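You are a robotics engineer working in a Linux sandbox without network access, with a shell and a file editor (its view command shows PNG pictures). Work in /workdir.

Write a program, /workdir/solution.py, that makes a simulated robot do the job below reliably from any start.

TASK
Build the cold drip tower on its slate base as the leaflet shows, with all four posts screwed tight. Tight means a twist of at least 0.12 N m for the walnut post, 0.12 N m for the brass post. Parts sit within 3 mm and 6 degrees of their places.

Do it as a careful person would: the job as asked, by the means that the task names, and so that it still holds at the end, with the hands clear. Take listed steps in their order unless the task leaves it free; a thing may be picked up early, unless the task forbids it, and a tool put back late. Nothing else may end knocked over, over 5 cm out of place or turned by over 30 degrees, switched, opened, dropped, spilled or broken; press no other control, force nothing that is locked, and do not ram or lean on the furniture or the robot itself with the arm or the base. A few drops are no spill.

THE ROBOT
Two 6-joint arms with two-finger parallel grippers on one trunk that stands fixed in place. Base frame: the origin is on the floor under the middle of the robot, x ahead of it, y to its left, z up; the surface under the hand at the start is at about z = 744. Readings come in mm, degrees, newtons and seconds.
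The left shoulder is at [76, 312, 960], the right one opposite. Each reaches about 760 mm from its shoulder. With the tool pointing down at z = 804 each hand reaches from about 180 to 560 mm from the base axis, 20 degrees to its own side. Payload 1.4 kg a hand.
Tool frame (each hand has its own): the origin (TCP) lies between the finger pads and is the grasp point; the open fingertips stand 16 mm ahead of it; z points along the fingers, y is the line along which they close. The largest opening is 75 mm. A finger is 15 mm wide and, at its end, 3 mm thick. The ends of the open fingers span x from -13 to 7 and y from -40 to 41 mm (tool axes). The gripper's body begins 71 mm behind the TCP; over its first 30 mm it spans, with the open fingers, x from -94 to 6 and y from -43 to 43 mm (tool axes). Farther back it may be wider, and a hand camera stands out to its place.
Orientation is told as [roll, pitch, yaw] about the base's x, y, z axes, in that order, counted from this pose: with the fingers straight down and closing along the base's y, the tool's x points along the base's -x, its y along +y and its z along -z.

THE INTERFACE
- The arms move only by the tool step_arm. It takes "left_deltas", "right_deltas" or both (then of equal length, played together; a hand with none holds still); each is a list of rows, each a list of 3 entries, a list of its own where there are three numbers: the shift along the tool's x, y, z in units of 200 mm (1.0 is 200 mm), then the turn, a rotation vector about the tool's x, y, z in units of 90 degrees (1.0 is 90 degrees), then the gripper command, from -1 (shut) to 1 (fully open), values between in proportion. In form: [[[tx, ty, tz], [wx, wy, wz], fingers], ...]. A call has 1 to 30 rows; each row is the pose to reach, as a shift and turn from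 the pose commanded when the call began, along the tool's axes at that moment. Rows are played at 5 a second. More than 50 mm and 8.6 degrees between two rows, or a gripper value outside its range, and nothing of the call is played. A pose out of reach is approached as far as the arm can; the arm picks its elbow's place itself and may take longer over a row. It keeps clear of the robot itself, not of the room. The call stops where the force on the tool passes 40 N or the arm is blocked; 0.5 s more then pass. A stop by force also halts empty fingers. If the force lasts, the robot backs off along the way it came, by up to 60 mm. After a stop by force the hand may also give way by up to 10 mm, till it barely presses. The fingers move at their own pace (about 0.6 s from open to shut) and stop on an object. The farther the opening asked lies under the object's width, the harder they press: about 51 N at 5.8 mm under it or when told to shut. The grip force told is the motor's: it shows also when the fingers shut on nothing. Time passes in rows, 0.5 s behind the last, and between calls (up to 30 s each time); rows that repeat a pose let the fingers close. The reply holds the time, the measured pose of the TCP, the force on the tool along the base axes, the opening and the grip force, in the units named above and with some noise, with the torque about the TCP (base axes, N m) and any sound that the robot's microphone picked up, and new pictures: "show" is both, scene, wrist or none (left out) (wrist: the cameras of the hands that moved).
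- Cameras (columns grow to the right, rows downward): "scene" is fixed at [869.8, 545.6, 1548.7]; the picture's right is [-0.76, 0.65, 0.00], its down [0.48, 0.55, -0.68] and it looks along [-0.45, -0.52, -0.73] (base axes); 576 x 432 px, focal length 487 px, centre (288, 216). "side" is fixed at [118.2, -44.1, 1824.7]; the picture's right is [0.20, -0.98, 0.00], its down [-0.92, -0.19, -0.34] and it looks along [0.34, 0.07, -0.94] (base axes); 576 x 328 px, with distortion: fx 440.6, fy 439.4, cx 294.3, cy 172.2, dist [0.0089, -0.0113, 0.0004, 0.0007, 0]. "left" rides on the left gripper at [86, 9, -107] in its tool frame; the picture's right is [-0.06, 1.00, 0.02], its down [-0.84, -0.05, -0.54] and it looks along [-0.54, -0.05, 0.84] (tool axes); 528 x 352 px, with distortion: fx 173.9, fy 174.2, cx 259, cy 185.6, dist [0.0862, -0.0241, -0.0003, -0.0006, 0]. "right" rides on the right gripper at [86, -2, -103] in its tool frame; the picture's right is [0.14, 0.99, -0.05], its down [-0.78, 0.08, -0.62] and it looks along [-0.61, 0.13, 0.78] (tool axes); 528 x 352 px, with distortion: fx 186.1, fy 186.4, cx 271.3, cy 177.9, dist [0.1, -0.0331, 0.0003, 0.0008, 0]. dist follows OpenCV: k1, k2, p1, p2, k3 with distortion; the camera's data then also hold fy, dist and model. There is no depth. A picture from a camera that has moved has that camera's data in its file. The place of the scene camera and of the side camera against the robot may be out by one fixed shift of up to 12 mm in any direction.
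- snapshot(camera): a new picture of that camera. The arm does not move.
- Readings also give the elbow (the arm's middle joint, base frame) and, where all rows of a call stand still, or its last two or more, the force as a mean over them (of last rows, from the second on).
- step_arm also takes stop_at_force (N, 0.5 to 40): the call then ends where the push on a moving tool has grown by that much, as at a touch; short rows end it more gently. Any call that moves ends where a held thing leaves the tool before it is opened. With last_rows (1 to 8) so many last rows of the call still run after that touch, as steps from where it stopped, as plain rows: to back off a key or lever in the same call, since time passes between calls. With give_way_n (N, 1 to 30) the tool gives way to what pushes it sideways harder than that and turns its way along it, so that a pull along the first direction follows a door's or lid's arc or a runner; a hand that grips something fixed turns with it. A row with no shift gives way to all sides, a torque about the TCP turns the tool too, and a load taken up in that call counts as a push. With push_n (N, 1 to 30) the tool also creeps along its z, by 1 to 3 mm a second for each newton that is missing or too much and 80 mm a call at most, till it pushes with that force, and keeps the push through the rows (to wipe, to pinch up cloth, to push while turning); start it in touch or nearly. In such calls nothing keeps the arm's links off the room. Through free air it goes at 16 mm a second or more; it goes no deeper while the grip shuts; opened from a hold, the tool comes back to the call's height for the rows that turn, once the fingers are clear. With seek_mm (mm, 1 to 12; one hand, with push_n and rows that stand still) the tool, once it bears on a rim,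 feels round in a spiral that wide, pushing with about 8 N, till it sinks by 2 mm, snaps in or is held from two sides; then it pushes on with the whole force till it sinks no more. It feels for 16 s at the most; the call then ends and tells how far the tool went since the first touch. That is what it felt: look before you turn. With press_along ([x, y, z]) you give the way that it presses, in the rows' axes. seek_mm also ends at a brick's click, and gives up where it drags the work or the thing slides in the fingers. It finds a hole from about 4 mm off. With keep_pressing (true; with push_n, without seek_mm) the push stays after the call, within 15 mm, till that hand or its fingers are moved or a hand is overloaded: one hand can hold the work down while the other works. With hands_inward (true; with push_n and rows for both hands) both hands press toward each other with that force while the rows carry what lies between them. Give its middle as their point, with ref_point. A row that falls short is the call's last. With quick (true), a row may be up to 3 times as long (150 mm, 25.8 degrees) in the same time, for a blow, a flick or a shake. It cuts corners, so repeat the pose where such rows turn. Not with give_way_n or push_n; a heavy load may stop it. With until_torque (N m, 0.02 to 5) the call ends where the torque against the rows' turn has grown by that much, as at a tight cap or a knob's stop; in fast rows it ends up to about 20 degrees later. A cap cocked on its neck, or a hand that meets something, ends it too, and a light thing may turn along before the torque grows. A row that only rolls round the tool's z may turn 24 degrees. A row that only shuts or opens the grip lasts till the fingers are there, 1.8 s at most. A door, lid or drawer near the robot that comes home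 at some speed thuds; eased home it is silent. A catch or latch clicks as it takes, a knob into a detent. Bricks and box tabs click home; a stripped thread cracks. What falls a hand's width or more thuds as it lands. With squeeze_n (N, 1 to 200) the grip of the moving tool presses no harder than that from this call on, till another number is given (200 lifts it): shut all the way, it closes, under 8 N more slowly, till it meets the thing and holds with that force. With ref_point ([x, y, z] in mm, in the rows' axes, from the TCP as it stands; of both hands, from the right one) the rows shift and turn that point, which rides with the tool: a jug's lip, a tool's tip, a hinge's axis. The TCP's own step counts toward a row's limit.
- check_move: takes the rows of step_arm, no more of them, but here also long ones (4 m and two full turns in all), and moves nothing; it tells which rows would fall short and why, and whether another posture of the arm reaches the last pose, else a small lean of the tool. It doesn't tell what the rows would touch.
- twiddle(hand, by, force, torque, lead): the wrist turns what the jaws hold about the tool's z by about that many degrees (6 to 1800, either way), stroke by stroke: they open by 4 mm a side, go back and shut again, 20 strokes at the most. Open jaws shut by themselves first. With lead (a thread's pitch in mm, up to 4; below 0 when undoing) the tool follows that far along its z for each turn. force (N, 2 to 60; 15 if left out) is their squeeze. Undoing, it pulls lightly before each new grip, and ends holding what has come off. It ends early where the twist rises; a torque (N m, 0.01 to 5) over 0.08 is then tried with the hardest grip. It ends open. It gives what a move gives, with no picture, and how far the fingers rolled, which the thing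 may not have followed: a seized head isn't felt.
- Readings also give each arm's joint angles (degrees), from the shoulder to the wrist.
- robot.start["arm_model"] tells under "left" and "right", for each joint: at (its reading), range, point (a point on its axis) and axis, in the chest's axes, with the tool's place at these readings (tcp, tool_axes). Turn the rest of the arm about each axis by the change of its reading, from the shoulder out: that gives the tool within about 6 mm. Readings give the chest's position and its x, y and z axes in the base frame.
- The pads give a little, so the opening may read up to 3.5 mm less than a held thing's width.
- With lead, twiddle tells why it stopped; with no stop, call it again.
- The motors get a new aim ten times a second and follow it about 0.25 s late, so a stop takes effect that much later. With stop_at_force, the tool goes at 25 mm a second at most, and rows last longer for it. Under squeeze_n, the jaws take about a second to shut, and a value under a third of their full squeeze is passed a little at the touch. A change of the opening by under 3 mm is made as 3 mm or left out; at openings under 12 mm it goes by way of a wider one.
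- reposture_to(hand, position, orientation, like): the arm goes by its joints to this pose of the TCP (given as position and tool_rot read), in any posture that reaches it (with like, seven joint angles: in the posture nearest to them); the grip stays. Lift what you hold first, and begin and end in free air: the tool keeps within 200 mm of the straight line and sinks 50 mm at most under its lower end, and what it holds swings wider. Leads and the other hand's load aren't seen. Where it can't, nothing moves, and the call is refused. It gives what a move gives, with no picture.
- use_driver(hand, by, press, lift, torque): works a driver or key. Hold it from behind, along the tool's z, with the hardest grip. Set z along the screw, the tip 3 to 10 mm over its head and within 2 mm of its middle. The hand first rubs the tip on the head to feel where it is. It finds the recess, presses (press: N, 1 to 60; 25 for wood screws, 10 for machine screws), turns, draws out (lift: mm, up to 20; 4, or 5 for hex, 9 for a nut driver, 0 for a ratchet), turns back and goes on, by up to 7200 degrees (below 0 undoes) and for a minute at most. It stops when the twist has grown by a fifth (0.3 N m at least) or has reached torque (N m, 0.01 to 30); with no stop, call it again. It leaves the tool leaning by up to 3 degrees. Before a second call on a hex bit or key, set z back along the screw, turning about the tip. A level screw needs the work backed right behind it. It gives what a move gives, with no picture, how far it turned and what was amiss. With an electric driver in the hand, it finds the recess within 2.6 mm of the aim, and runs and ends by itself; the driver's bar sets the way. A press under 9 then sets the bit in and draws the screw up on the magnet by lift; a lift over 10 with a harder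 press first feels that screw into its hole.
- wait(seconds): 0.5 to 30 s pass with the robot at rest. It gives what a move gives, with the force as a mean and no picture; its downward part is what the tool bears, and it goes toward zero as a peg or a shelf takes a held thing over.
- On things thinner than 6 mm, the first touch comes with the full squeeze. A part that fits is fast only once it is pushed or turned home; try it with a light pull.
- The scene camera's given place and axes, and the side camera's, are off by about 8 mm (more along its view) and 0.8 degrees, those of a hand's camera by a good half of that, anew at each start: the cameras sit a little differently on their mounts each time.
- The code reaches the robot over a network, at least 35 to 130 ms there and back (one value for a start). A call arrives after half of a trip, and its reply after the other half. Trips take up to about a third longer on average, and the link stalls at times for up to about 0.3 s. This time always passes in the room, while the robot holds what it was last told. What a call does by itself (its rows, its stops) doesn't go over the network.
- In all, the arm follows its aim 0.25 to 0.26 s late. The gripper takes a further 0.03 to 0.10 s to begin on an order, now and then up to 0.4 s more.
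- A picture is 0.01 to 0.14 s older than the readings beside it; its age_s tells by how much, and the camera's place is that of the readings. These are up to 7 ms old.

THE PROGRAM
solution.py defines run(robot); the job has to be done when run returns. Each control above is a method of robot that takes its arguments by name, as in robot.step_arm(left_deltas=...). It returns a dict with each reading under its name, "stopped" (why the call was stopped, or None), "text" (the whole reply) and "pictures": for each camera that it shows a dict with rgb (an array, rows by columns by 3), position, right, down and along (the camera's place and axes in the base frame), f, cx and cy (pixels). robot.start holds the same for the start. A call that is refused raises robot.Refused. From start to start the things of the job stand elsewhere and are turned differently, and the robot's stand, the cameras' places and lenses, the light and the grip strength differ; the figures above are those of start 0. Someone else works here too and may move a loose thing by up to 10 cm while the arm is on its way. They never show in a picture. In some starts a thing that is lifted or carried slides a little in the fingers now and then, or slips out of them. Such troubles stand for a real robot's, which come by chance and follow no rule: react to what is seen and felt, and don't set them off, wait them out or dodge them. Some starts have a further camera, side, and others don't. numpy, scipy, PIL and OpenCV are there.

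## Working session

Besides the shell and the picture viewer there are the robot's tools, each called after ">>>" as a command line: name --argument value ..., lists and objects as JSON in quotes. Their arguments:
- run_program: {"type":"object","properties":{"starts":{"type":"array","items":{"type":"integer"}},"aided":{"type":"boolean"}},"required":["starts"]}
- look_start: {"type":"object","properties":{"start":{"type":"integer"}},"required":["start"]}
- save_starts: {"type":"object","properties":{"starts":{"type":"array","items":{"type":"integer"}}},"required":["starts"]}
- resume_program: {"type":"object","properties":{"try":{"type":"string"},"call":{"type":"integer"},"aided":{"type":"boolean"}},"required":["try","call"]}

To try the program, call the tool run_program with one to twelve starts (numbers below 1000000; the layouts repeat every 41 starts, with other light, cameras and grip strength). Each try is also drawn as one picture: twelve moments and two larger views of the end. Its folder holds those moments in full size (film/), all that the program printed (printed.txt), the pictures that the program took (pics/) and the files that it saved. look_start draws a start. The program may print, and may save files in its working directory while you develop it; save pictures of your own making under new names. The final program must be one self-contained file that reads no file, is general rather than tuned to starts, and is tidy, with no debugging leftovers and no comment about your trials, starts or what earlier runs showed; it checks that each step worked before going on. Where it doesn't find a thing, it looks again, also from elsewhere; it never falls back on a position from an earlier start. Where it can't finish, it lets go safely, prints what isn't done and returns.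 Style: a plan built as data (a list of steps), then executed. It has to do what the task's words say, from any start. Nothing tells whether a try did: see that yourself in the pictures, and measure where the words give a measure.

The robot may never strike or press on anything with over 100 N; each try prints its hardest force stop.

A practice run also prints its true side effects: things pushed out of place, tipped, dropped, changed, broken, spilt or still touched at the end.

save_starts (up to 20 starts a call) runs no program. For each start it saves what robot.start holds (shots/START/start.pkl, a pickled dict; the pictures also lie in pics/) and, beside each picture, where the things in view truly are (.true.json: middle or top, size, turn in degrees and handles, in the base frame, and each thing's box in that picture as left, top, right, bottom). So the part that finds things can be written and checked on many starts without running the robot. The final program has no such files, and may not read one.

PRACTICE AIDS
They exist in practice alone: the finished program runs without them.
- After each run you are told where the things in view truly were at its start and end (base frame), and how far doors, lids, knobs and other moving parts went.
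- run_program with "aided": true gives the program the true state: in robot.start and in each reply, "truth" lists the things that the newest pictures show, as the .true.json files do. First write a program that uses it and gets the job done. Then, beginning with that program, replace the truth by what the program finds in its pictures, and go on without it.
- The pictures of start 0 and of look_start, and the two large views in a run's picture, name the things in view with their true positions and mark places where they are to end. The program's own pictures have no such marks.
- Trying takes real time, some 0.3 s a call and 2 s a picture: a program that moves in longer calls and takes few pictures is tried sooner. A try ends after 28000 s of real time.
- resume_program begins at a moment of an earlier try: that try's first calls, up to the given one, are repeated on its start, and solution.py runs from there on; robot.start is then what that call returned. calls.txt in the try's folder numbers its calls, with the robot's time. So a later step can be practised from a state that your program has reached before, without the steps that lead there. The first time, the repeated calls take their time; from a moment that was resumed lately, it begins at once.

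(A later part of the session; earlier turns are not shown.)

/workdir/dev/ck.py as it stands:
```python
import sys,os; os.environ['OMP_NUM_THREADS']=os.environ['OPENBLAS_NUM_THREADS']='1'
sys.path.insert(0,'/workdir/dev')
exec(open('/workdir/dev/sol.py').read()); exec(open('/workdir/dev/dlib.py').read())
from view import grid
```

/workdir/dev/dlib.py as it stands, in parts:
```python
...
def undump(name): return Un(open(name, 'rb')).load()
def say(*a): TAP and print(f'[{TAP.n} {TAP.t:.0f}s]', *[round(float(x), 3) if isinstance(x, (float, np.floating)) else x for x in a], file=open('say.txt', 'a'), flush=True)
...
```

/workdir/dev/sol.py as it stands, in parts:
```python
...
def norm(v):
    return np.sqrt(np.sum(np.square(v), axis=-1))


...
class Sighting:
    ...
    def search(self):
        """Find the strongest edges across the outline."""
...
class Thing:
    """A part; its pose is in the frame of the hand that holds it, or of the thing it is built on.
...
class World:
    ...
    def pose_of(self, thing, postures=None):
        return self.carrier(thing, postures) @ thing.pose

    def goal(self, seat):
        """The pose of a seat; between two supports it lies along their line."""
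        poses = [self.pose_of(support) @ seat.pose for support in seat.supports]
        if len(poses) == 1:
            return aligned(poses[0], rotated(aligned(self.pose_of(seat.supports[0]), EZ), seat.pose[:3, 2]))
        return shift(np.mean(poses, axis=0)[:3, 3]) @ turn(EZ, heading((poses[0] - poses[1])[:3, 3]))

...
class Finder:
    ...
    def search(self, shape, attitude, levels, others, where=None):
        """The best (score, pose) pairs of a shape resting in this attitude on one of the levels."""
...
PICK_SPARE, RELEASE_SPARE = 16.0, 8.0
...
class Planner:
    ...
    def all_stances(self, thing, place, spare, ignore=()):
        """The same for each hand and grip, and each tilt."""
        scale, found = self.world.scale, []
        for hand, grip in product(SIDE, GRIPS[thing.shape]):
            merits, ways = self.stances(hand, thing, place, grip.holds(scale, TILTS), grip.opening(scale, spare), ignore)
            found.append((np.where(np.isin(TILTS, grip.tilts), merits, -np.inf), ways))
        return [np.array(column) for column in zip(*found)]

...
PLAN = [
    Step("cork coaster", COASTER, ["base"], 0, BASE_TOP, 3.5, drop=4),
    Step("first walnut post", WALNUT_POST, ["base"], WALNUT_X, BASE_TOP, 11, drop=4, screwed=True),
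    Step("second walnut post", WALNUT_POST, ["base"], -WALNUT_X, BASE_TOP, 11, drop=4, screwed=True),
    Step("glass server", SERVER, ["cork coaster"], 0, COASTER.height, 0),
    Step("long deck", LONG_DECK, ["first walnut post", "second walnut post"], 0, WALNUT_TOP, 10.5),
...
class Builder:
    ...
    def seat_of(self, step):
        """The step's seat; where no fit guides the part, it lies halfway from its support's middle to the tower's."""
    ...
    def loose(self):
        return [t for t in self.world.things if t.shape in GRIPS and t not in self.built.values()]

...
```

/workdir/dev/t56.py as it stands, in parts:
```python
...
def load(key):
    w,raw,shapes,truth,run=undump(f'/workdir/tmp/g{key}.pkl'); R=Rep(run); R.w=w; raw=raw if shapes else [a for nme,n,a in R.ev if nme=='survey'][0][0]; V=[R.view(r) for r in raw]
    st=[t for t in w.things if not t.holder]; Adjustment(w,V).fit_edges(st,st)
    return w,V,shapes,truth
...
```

View /workdir/runs/032_start591/film.png

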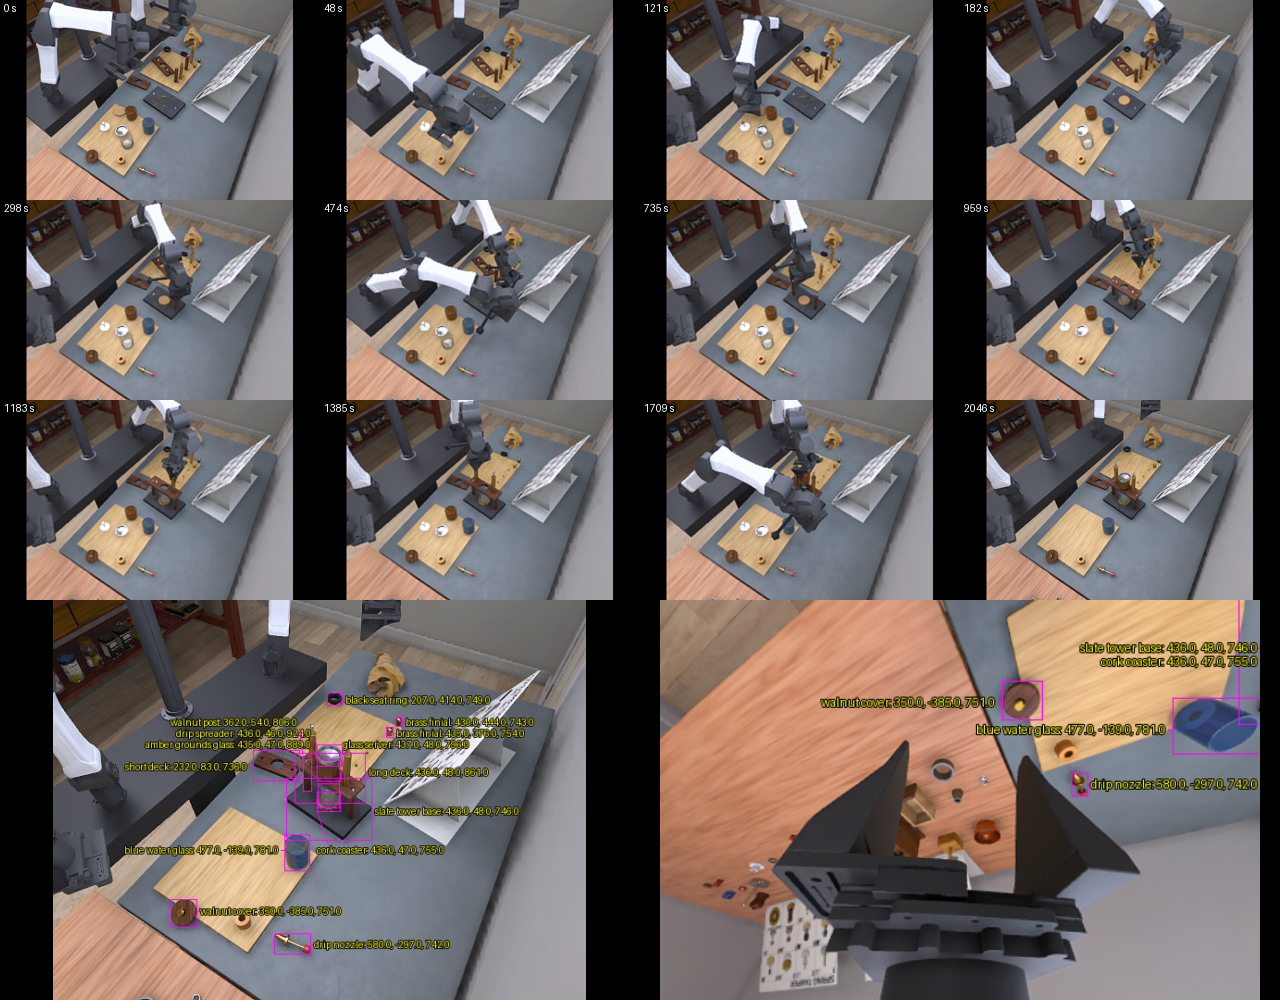

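View /workdir/runs/032_start564/film.png

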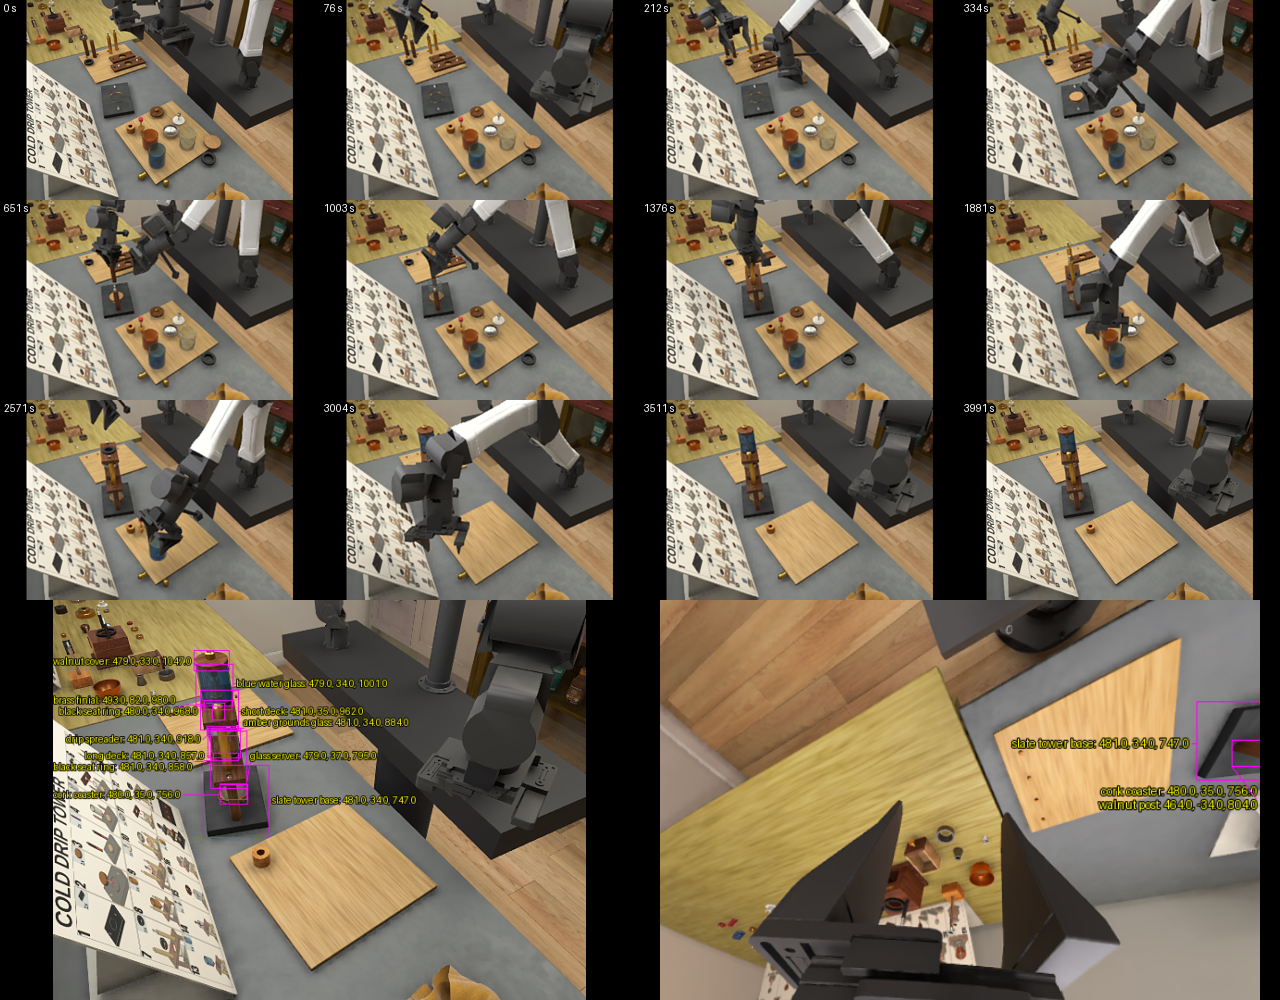

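```bash
cd /workdir; grep -n -A22 "^class Thing" src/*.py | cut -d- -f3- ; grep -n -A16 "^class Seat" src/*.py | cut -d- -f3-; grep -n -A14 "def goal" src/*.py | cut -d- -f3-; cat > dev/t96.py <<'E'
"""server: estimate at gauge vs truth then and at the end"""
import pickle,sys,glob,re,numpy as np,os
np.set_printoptions(precision=1,suppress=True,linewidth=200)
A=[]
for d in sorted(sum([glob.glob(f'/workdir/runs/{a}') for a in sys.argv[1:]],[])):
    txt=open(d+'/say.txt').read(); L=pickle.load(open(d+'/calls.pkl','rb'))
    def T(n): return {x['name']:np.array(x['centre'][:2]) for _,_,o in L[:n] for x in o.get('truth') or []}
    m=re.search(r'\[(\d+) \d+s\] DONE glass server',txt)
    if not m: continue
    F=[(int(a),np.array(b.split(),float)[:2]) for a,b in re.findall(r'\[(\d+) \d+s\]\s+MISFIT glass_server free \[(.*?)\]',txt) if f'[{a} ' in ''.join(re.findall(r'\[\d+ \d+s\] GAUGE',txt))]
    F=list(dict(F).items())
    def off(t): return t['glass server']-(t['cork coaster']+t['slate tower base'])/2
    e=T(len(L)); t=T(int(m[1]))
    for n,f in F: A.append(np.r_[f,off(T(n))])
    if len(F)>1 or np.hypot(*off(e))>1.5: print(d[-12:],[(f,off(T(n))) for n,f in F].__repr__().replace('array',''),'end',off(e))
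A=np.array(A); E=A[:,2:]-A[:,:2]; np.set_printoptions(precision=2)
print(len(A),'est',A[:,:2].mean(0),A[:,:2].std(0),'true',A[:,2:].mean(0),A[:,2:].std(0),'err',E.mean(0),E.std(0),'slope',(A[:,:2]*A[:,2:]).sum()/(A[:,:2]**2).sum()); print(np.sort(np.hypot(*A[:,:2].T)).round(1))
E
python3 dev/t96.py '02[6-9]*' '030*'; python3 - <<'E'
C=[l.split() for l in open('/workdir/runs/032_start564/calls.txt')]
print([c[:2] for c in C if c[3]=='reposture_to'])
E
```

```text
src/c_vision.py:203:class Thing:
    """A part; its pose is in the frame of the hand that holds it, or of the thing it is built on.

    It has a seat while it is not yet known to sit there; once built in, it keeps within its play about its home.
    """
    shape: Shape
    pose: np.ndarray
    slot: slice
    holder: str = None
    parent: "Thing" = None
    seat: "Seat" = None
    home: np.ndarray = None
    play: np.ndarray = None


@dataclass
class Seat:
    """Where a part is to stand: a pose on each of its supports.

    The part enters its fit at the height `entry` over that place, is free of
    everything at `clear`, and may be let go at `drop` when it is within `leeway` of the middle.
    It is felt into the fit by as much as `probe`; a heavy part, which draws the hand back, is aimed `beyond` the middle.
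    Into a snug seat it has to be pushed, and it cannot be drawn out of that again.
src/c_vision.py:219:class Seat:
    """Where a part is to stand: a pose on each of its supports.

    The part enters its fit at the height `entry` over that place, is free of
    everything at `clear`, and may be let go at `drop` when it is within `leeway` of the middle.
    It is felt into the fit by as much as `probe`; a heavy part, which draws the hand back, is aimed `beyond` the middle.
    Into a snug seat it has to be pushed, and it cannot be drawn out of that again.
    """
    supports: list
    pose: np.ndarray
    entry: float = 0.0
    clear: float = 0.0
    drop: float = 0.0
    snug: bool = False
    leeway: float = 6.0
    probe: float = 7.0
    beyond: float = 0.0
src/c_vision.py:341:    def goal(self, seat):
        """The pose of a seat; between two supports it lies along their line."""
        poses = [self.pose_of(support) @ seat.pose for support in seat.supports]
        if len(poses) == 1:
            return aligned(poses[0], rotated(aligned(self.pose_of(seat.supports[0]), EZ), seat.pose[:3, 2]))
        return shift(np.mean(poses, axis=0)[:3, 3]) @ turn(EZ, heading((poses[0] - poses[1])[:3, 3]))

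    def solids(self, shape, pose):
        return shape.solids * (1, 1, 1, self.scale) @ inverse(pose)

    def aim(self, view, margin=2):
        """Set the view's camera pose and gripper mask from the present estimate."""
        tool = self.tool(view.hand, view.posture)
        view.pose = tool @ self.mounts[view.hand]
        view.mask_gripper(tool, margin)
026_start284 [(([-0.9,  1.1]), ([-2. ,  1.5]))] end [-2.   0.5]
027_start289 [(([-0.4,  0.4]), ([-1.5,  1. ]))] end [-1.5  1. ]
027_start318 [(([0., 0.]), ([-3.,  2.]))] end [-3.  2.]
027_start324 [(([-0.9,  1.7]), ([-2.,  0.])), (([-0.6, -0.4]), ([-2.,  0.]))] end [-2.  0.]
028_start331 [(([ 1.6, -1.2]), ([ 0.5, -1.5])), (([0.8, 0.5]), ([ 0.5, -0.5]))] end [ 0.5 -0.5]
028_start339 [(([-1.6,  0.9]), ([-3. ,  1.5])), (([-2.2,  1.4]), ([-3. ,  1.5])), (([ 1. , -1.2]), ([ 0. , -0.5]))] end [ 0.  -0.5]
028_start347 [(([-0.2, -0.8]), ([-0.5, -1.5]))] end [-0.5 -1.5]
028_start359 [(([-1.4,  1.8]), ([-2.5,  1.5])), (([0.2, 1.6]), ([-0.5,  1.5]))] end [-0.5  1.5]
029_start330 [(([-0.4,  0.1]), ([-2.,  0.]))] end [-2.  0.]
029_start336 [(([-0.9,  1.4]), ([-1.5,  1. ])), (([-2.1, -1.1]), ([-1.5,  1. ])), (([-0.7,  1.2]), ([-1.5,  1. ]))] end [-1.5  1. ]
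029_start386 [(([2.1, 0.9]), ([2., 0.])), (([ 1.4, -1.1]), ([2., 0.]))] end [2. 0.]
030_start423 [(([2.9, 1.4]), ([2.5, 1. ])), (([ 0.7, -0.3]), ([0.5, 0. ]))] end [0. 0.]
030_start424 [(([-1.1,  0. ]), ([-1.5, -0.5]))] end [-1.5 -0.5]
030_start437 [(([-0.6, -1.3]), ([-1.5, -1.5]))] end [-1.5 -1.5]
030_start448 [(([-1.7, -0.5]), ([-1.5,  0. ])), (([-0.2, -1.7]), ([-0.5, -2.5]))] end [-1. -2.]
59 est [0.03 0.09] [0.94 0.82] true [-0.51  0.03] [1.16 0.9 ] err [-0.54 -0.06] [0.65 0.72] slope 0.8780699847859158
[0.  0.1 0.1 0.2 0.2 0.3 0.3 0.4 0.4 0.4 0.5 0.5 0.5 0.5 0.5 0.6 0.6 0.6 0.6 0.6 0.7 0.7 0.7 0.7 0.7 0.8 0.8 0.8 0.8 0.9 0.9 0.9 0.9 0.9 0.9 1.  1.1 1.1 1.2 1.3 1.3 1.4 1.4 1.4 1.5 1.6 1.6 1.7 1.7
 1.8 1.8 1.8 1.9 2.  2.3 2.3 2.4 2.6 3.2]
[['139', '190.8'], ['140', '191.6']]
```

```bash
cd /workdir/dev; cat > t97.py <<'E'
"""which loose parts does the next part hem in"""
import sys,re,glob,time
from ck import *
runs={}
for d in sorted(glob.glob('../runs/02[3-9]*')+glob.glob('../runs/030*')):
    if 'DONE second finial' in open(d+'/say.txt').read(): runs[int(d.split('start')[1])%41]=d
for k in sorted(runs)[int(sys.argv[1])::2]:
    d=runs[k]; out={}; t0=time.time()
    for f in sorted(glob.glob(d+'/c[0-9]*.pkl')):
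        b=undump(f); P=b.planner; w=b.world; P.whim=0; step=PLAN[b.next]
        if b.next not in (1,2,4,5,6,11,13,15): continue
        ghost=Thing(step.shape,w.goal(b.seat_of(step)),None); loose=b.loose(); w.things.append(ghost)
        tower=list(b.built.values())[1:]+[ghost]
        ease=lambda t,gone:P.all_stances(t,None,PICK_SPARE,gone)[0].max()
        for t in loose:
            r=norm((w.pose_of(t)-w.base.pose)[:2,3])
            if t.shape is not step.shape and r<260:
                a=ease(t,loose)
                if a<-12:
                    c=ease(t,loose+tower)
                    if a<c-6: out.setdefault(f'{t.shape.name} r{r:.0f}'[:len(t.shape.name)+4],[]).append(f'{b.next}:{a:.0f}/{c:.0f}')
    print(k,d[-12:],out,round(time.time()-t0),flush=True)
E
(timeout 560 python3 t97.py 0 > /tmp/a0 2>&1 & timeout 560 python3 t97.py 1 > /tmp/a1 2>&1; wait); sort -n /tmp/a0 /tmp/a1 | cut -c1-300
```

```text
0 028_start328 {} 3
1 030_start411 {} 3
2 029_start330 {} 2
3 028_start331 {} 2
4 030_start414 {} 2
5 028_start333 {} 2
6 029_start334 {} 2
7 029_start335 {} 4
8 029_start336 {} 2
9 030_start419 {} 1
10 026_start256 {} 3
11 028_start339 {} 12
12 027_start299 {} 3
13 030_start464 {} 2
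14 030_start424 {} 3
15 029_start343 {} 4
16 023_start139 {} 2
17 029_start386 {'short deck r21': ['2:-22/-6'], 'short deck r20': ['4:-inf/-6', '5:-inf/-5', '6:-inf/-5']} 3
18 030_start428 {} 3
19 028_start347 {} 3
20 026_start266 {} 3
22 027_start309 {} 2
23 026_start269 {} 3
24 028_start352 {} 3
25 024_start189 {} 3
27 030_start437 {} 4
28 029_start356 {} 5
29 024_start193 {'seat ring r3': ['1:-inf/-30', '11:-inf/-15'], 'seat ring r8': ['2:-inf/-40'], 'seat ring r10': ['4:-inf/-32'], 'seat ring r11': ['5:-inf/-35', '6:-inf/-29']} 15
30 030_start440 {} 3
31 028_start359 {} 4
32 029_start360 {} 8
33 028_start361 {} 3
35 029_start363 {} 6
36 024_start200 {} 2
37 027_start324 {} 2
38 030_start448 {} 8
39 026_start285 {} 3
40 028_start368 {} 14
```

```bash
cd /workdir; grep -l -i "gauge" dev/t*.py dev/e*.py; cat dev/est.py; grep -n -A2 -E "^SERVER|^COASTER" src/b_shapes.py; grep -n -A14 "^def glass\|^def beaker\|^def vessel" src/b_shapes.py; grep -h GAUGE runs/030*/say.txt | cut -c1-260; grep -n -A42 "^def track" src/*.py | cut -d- -f3-
```

```text
dev/t96.py
"""replay a run's estimator events with the present code"""
from ck import *
import json,copy as _c
cv2.setNumThreads(1)
TN={'slate base':'slate tower base','seat ring':'black seat ring','amber glass':'amber grounds glass','blue glass':'blue water glass'}
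class Rep:
    def __init__(s,run,fresh=False):
        s.dir=sorted(glob.glob(f'/workdir/runs/{run}*'))[0]; s.ev=pickle.load(open(s.dir+'/events.pkl','rb')); s.fresh=fresh
        s.P=sorted([f for f in glob.glob(s.dir+'/pics/*.png') if not os.path.basename(f).startswith('000_')],key=lambda f:int(os.path.basename(f).split('_')[0]))
        s.start=pickle.load(open(s.dir+'/start.pkl','rb')); s.w=World(s.start); s.last={}; s.T={}
    def posture(s,h,raw):
        old=s.last.get(h)
        if old is not None and old.n==raw[0]: return old
        p=Posture(raw[1],raw[2],error_terms(raw[1],raw[3]),np.zeros(6)); p.n=raw[0]; p.command=raw[3]
        s.last[h]=p; return p
    def view(s,raw):
        f=s.P[raw[1]]; v=View(raw[0],dict(json.load(open(f[:-3]+'json')),rgb=cv2.imread(f)[:,:,::-1].copy()),{h:s.posture(h,r) for h,r in raw[2].items()}); s.w.aim(v); return v
    def sync(s,old):
        w=s.w; B=w.base.pose@inverse([p for i,n,p,*_ in old if n=='slate base'][0])
        for i,n,p,holder,parent,seat in old:
            if i not in s.T:
                c=[t for t in w.things if t.shape.name==n and t not in s.T.values() and norm((t.pose-B@p)[:3,3])<15]
                s.T[i]=c[0] if c else w.add(SHAPES[n],B@p,(1,1,1,1,1,1))
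            s.T[i].seat=seat or None
        w.things=[s.T[i] for i,*_ in old]
    def play(s,upto=1e9):
        for name,n,a in s.ev:
            w=s.w
            if n>upto: return
            if name=='survey':
                f=s.dir+'/survey.pkl'
                if s.fresh or not os.path.exists(f):
                    s.V=[s.view(r) for r in a[0]]; survey(w,s.V,[p.shape for p in PLAN]); dump(w,f)
                else: s.w=w=undump(f)
                w.covariance*=4
                if w.base.pose[0,0]<0: w.base.pose=w.base.pose@turn(EZ,180)
            elif name=='track':
                s.sync(a[5]); V=[s.view(r) for r in a[0]]; wanted=[s.T[i] for i in a[2]]
                s.before=[t.pose for t in wanted]; s.args=(w,V,[s.T[i] for i in a[1]],wanted,a[3])
                if n==upto: return
                r=track(*s.args); yield n,V,wanted,r,{s.T[i]:v for i,v in a[4].items()},a[6]
            elif name=='reset' and a[0] in s.T: w.reset(s.T[a[0]],*a[1:5],parent=s.T.get(a[5]))
            elif name=='loosen' and a[0] in s.T: w.loosen(s.T[a[0]].slot,*a[1:])
            elif name=='tell_ends': tell_ends(w,[s.view(r) for r in a[0]],s.T[a[1]])
            elif name=='find_base_again': find_base_again(Finder(w,[s.view(r) for r in a[0]]))
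    def err(s,t,V,truth):
        w=s.w; g=lambda t:placed(w.pose_of(t,V[0].postures),EZ*t.shape.height*w.scale/2)
        b=[x['centre'] for x in truth or [] if x['name']==TN['slate base']]
        if not b: return None
        e=[g(t)-g(w.base)-np.subtract(x['centre'],b[0]) for x in truth if x['name']==TN.get(t.shape.name,t.shape.name)]
        e=min(e,key=norm,default=None); return e if e is not None and norm(e)<25 else None
def per_view(V,wanted):
    return ' '.join(nm(t)[:9]+'='+'/'.join(''.join(f'{x.support:.2f}'[1:] for x in LAST['S'].get(t,[]) if x.view is v) or '-' for v in V) for t in wanted)
exec(os.environ.get('X',''))
if __name__=='__main__':
    R=Rep(sys.argv[1],'fresh' in sys.argv); lo,hi=int(sys.argv[2]),int(sys.argv[3]); os.makedirs('/workdir/runs/off',exist_ok=True)
    for n,V,wanted,r,old,truth in R.play(hi+.5):
        if n>=lo:
            e=R.err(wanted[0],V,truth); overlay(LAST['S'],f'/workdir/runs/off/o{n:04d}')
            print(n,''.join(v.hand[0] for v in V),per_view(V,wanted+[R.w.base]*(R.w.base not in wanted)),'' if e is None else e.round(1),*[v.posture.slack.round(1) for v in V if 'slack' in sys.argv])
237:COASTER = Shape("cork coaster").turned((28.4, 0), (28.4, 9), (0, 9)).painted("cork", [7], 20)
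238-WALNUT_POST = (Shape("walnut post").turned((9.9, 0), (9.9, WALNUT_TOP), (4.7, WALNUT_TOP), (4.6, 107), (0, 107))
239-               .painted("turned walnut", [16, 48, 80]))
--
242:SERVER = (Shape("glass server").turned((25.5, 0), (27.9, 69.8), (25.6, 69.8))
243-          .glazed((23.2, 4.2), (25.6, 69.8)).painted("glass", [24, 48]))
244-RING = (Shape("seat ring").turned((18.5, 0), (19, 7.8), (23.9, 7.8), (23.9, 16), (14.8, 16), (14.8, 0))
[586 868s] GAUGE [-1.02  0.82  9.  ] [ 0.78 -0.86 20.38] [('l', '0.69', 64), ('l', '0.71', 60), ('l', '0.63', 70), ('r', '0.56', 66), ('r', '0.58', 29), ('r', '0.53', 26)]
[732 1062s] GAUGE [-0.85  0.62  7.75] [-0.19 -0.72 18.36] [('l', '0.43', 62), ('l', '0.54', 40), ('l', '0.56', 64), ('r', '0.69', 66), ('r', '0.61', 38), ('r', '0.60', 57)]
[720 1036s] GAUGE [-0.53 -0.68  8.48] [-0.    0.67 19.38] [('l', '0.82', 79), ('l', '0.76', 29), ('l', '0.65', 36), ('r', '0.53', 62), ('r', '0.53', 39), ('r', '0.59', 70)]
[597 903s] GAUGE [1.95 2.55 8.52] [ 0.07 -0.61 19.03] [('l', '0.82', 82), ('l', '0.60', 37), ('l', '0.64', 29), ('r', '0.58', 57), ('r', '0.51', 34), ('r', '0.58', 57)]
[672 1016s] GAUGE [0.59 0.23 8.66] [ 0.34 -0.31 19.24] [('l', '0.93', 83), ('l', '0.72', 35), ('l', '0.59', 30), ('r', '0.68', 57), ('r', '0.46', 30), ('r', '0.48', 57)]
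[631 901s] GAUGE [-1.37  0.28  8.9 ] [ 0.37 -1.34 20.41] [('l', '0.56', 62), ('l', '0.57', 61), ('l', '0.45', 56), ('r', '0.79', 80), ('r', '0.55', 59), ('r', '0.67', 61)]
[652 931s] GAUGE [ 1.12 -0.71  8.74] [-0.85 -0.44 18.85] [('l', '0.79', 76), ('l', '0.67', 31), ('l', '0.53', 60), ('r', '0.70', 39), ('r', '0.72', 36), ('r', '0.57', 58)]
[630 984s] GAUGE [-1.47  0.38  9.58] [ 0.11  0.79 21.27] [('l', '0.61', 59), ('l', '0.56', 65), ('l', '0.61', 29), ('r', '0.69', 76), ('r', '0.58', 61), ('r', '0.61', 30)]
[582 843s] GAUGE [0.8  0.06 9.59] [ 0.25 -0.75 20.47] [('l', '0.82', 80), ('l', '0.67', 33), ('l', '0.60', 60), ('r', '0.77', 59), ('r', '0.71', 26), ('r', '0.72', 58)]
[647 876s] GAUGE [-2.05 -1.26  8.62] [ 0.23  1.56 20.41] [('l', '0.71', 78), ('l', '0.72', 26), ('l', '0.65', 62), ('r', '0.45', 30), ('r', '0.44', 57), ('r', '0.46', 58)]
[730 995s] GAUGE [-0.35 -2.47  8.88] [ 0.05 -0.01 20.  ] [('l', '0.74', 78), ('l', '0.61', 35), ('l', '0.56', 59), ('r', '0.38', 32), ('r', '0.45', 56), ('r', '0.53', 59)]
[585 858s] GAUGE [0.18 0.07 8.43] [-0.48 -0.9  19.32] [('l', '0.67', 58), ('l', '0.69', 32), ('l', '0.60', 69), ('r', '0.62', 58), ('r', '0.71', 35), ('r', '0.61', 63)]
src/d_finding.py:407:def track(world, views, things, wanted, least_share):
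    """Fit the things to the views; returns the shown shares.

    Where wanted things are missed, the fit is tried with more doubt about the arms, then about those things.
    """
    world.drift(things, views[0].postures)
    steady = [t for t in things if not t.holder and not t.seat]
    adjustment = Adjustment(world, views)
    first = shown_shares(adjustment.fit_edges(things, steady))
    missed = [t for t in wanted if first.get(t, 1) < least_share + (0.25 if t.holder else 0.1)]
    if not missed:
        return first
    for doubt, moved in ((2.5, []), (0.5, missed)):
        adjustment.undo()
        for slot in world.quirk_slots.values():
            world.loosen(slot, doubt * QUIRK_SPREAD)
        for thing in moved:
            unsettle(world, views, thing)
        shares = shown_shares(Adjustment(world, views).fit_edges(things, [t for t in steady if t not in moved], rounds=3))
        if sum(shares.get(t, 0) - max(first[t] + 0.08, least_share + (0.1 if t.holder else 0)) for t in missed) > 0:
            return shares
    adjustment.undo()
    Adjustment(world, views).fit_edges([t for t in things if first.get(t, 1) >= least_share], steady)
    return first


def find_clutter(world, points):
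    """Those feature points that crowd above the table and belong to no part, such as the leaflet's."""
    points = points[(points[:, 2] > world.table + 25) & (points[:, 0] > 200)]
    for thing in world.things:
        points = points[thing.shape.distance(placed(inverse(thing.pose), points) / world.scale) > 30]
    points = np.unique(np.rint(points / 8), axis=0) * 8
    return cKDTree(points[cKDTree(points).query_ball_point(points, 30, return_length=True) > 8])


def survey(world, views, shapes):
    """Calibrate arms and cameras on the first views, and find everything on the table."""
    for hand in SIDE:
        fit_mount(world, [view for view in views if view.hand == hand])
    matches = match_features(world, views)
    Adjustment(world, views).fit_features(matches)
    points = triangulate(matches)
    rough_height = np.percentile(points[(np.abs(points[:, :2] - (400, 0)) < (200, 420)).all(axis=1), 2], 20)
```

```bash
cd /workdir; ls; ls src dev | head -150; wc -l src/*.py solution.py
```

```text
dev
pics
runs
shots
solution.py
src
start0
tmp
dev:
a3.py
boxpnp.py
build.py
cache.py
cachef.py
calls.py
ck.py
crop.py
dlib.py
e1.py
e2.py
e3.py
e4.py
e5.py
ep.py
epv.py
epz.py
est.py
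evt.py
fake.py
fitfinger.py
fitk.py
fs.py
fv.py
lg.sh
lim.py
mont.py
off.py
ov.py
plot.py
rec.py
rect.py
sba.py
sol.py
st.sh
sub.py
sv.py
t1.py
t10.py
t11.py
t12.py
t13.py
t14.py
t15.py
t16.py
t17.py
t18.py
t19.py
t2.py
t20.py
t21.py
t22.py
t23.py
t24.py
t25.py
t26.py
t27.py
t28.py
t29.py
t3.py
t30.py
t31.py
t32.py
t33.py
t34.py
t35.py
t36.py
t37.py
t38.py
t39.py
t4.py
t40.py
t41.py
t42.py
t43.py
t44.py
t45.py
t46.py
t47.py
t48.py
t5.py
t50.py
t51.py
t52.py
t53.py
t54.py
t55.py
t56.py
t57.py
t58.py
t59.py
t6.py
t60.py
t61.py
t62.py
t63.py
t64.py
t65.py
t66.py
t67.py
t68.py
t69.py
t7.py
t70.py
t71.py
t72.py
t73.py
t74.py
t75.py
t76.py
t77.py
t78.py
t8.py
t80.py
t81.py
t82.py
t83.py
t84.py
t85.py
t9.py
t90.py
t91.py
t92.py
t93.py
t94.py
t95.py
t96.py
t97.py
tq.py
tr.py
tru.py
view.py
x1.py
x2.py
x3.py
x4.py
x5.py
xlib.py

src:
a_geometry.py
b_shapes.py
c_vision.py
d_finding.py
e_motion.py
f_planning.py
g_plan.py
h_looking.py
i_building.py
   202 src/a_geometry.py
   327 src/b_shapes.py
   602 src/c_vision.py
   458 src/d_finding.py
   188 src/e_motion.py
   328 src/f_planning.py
    38 src/g_plan.py
   192 src/h_looking.py
   424 src/i_building.py
  2775 solution.py
  5534 total
```

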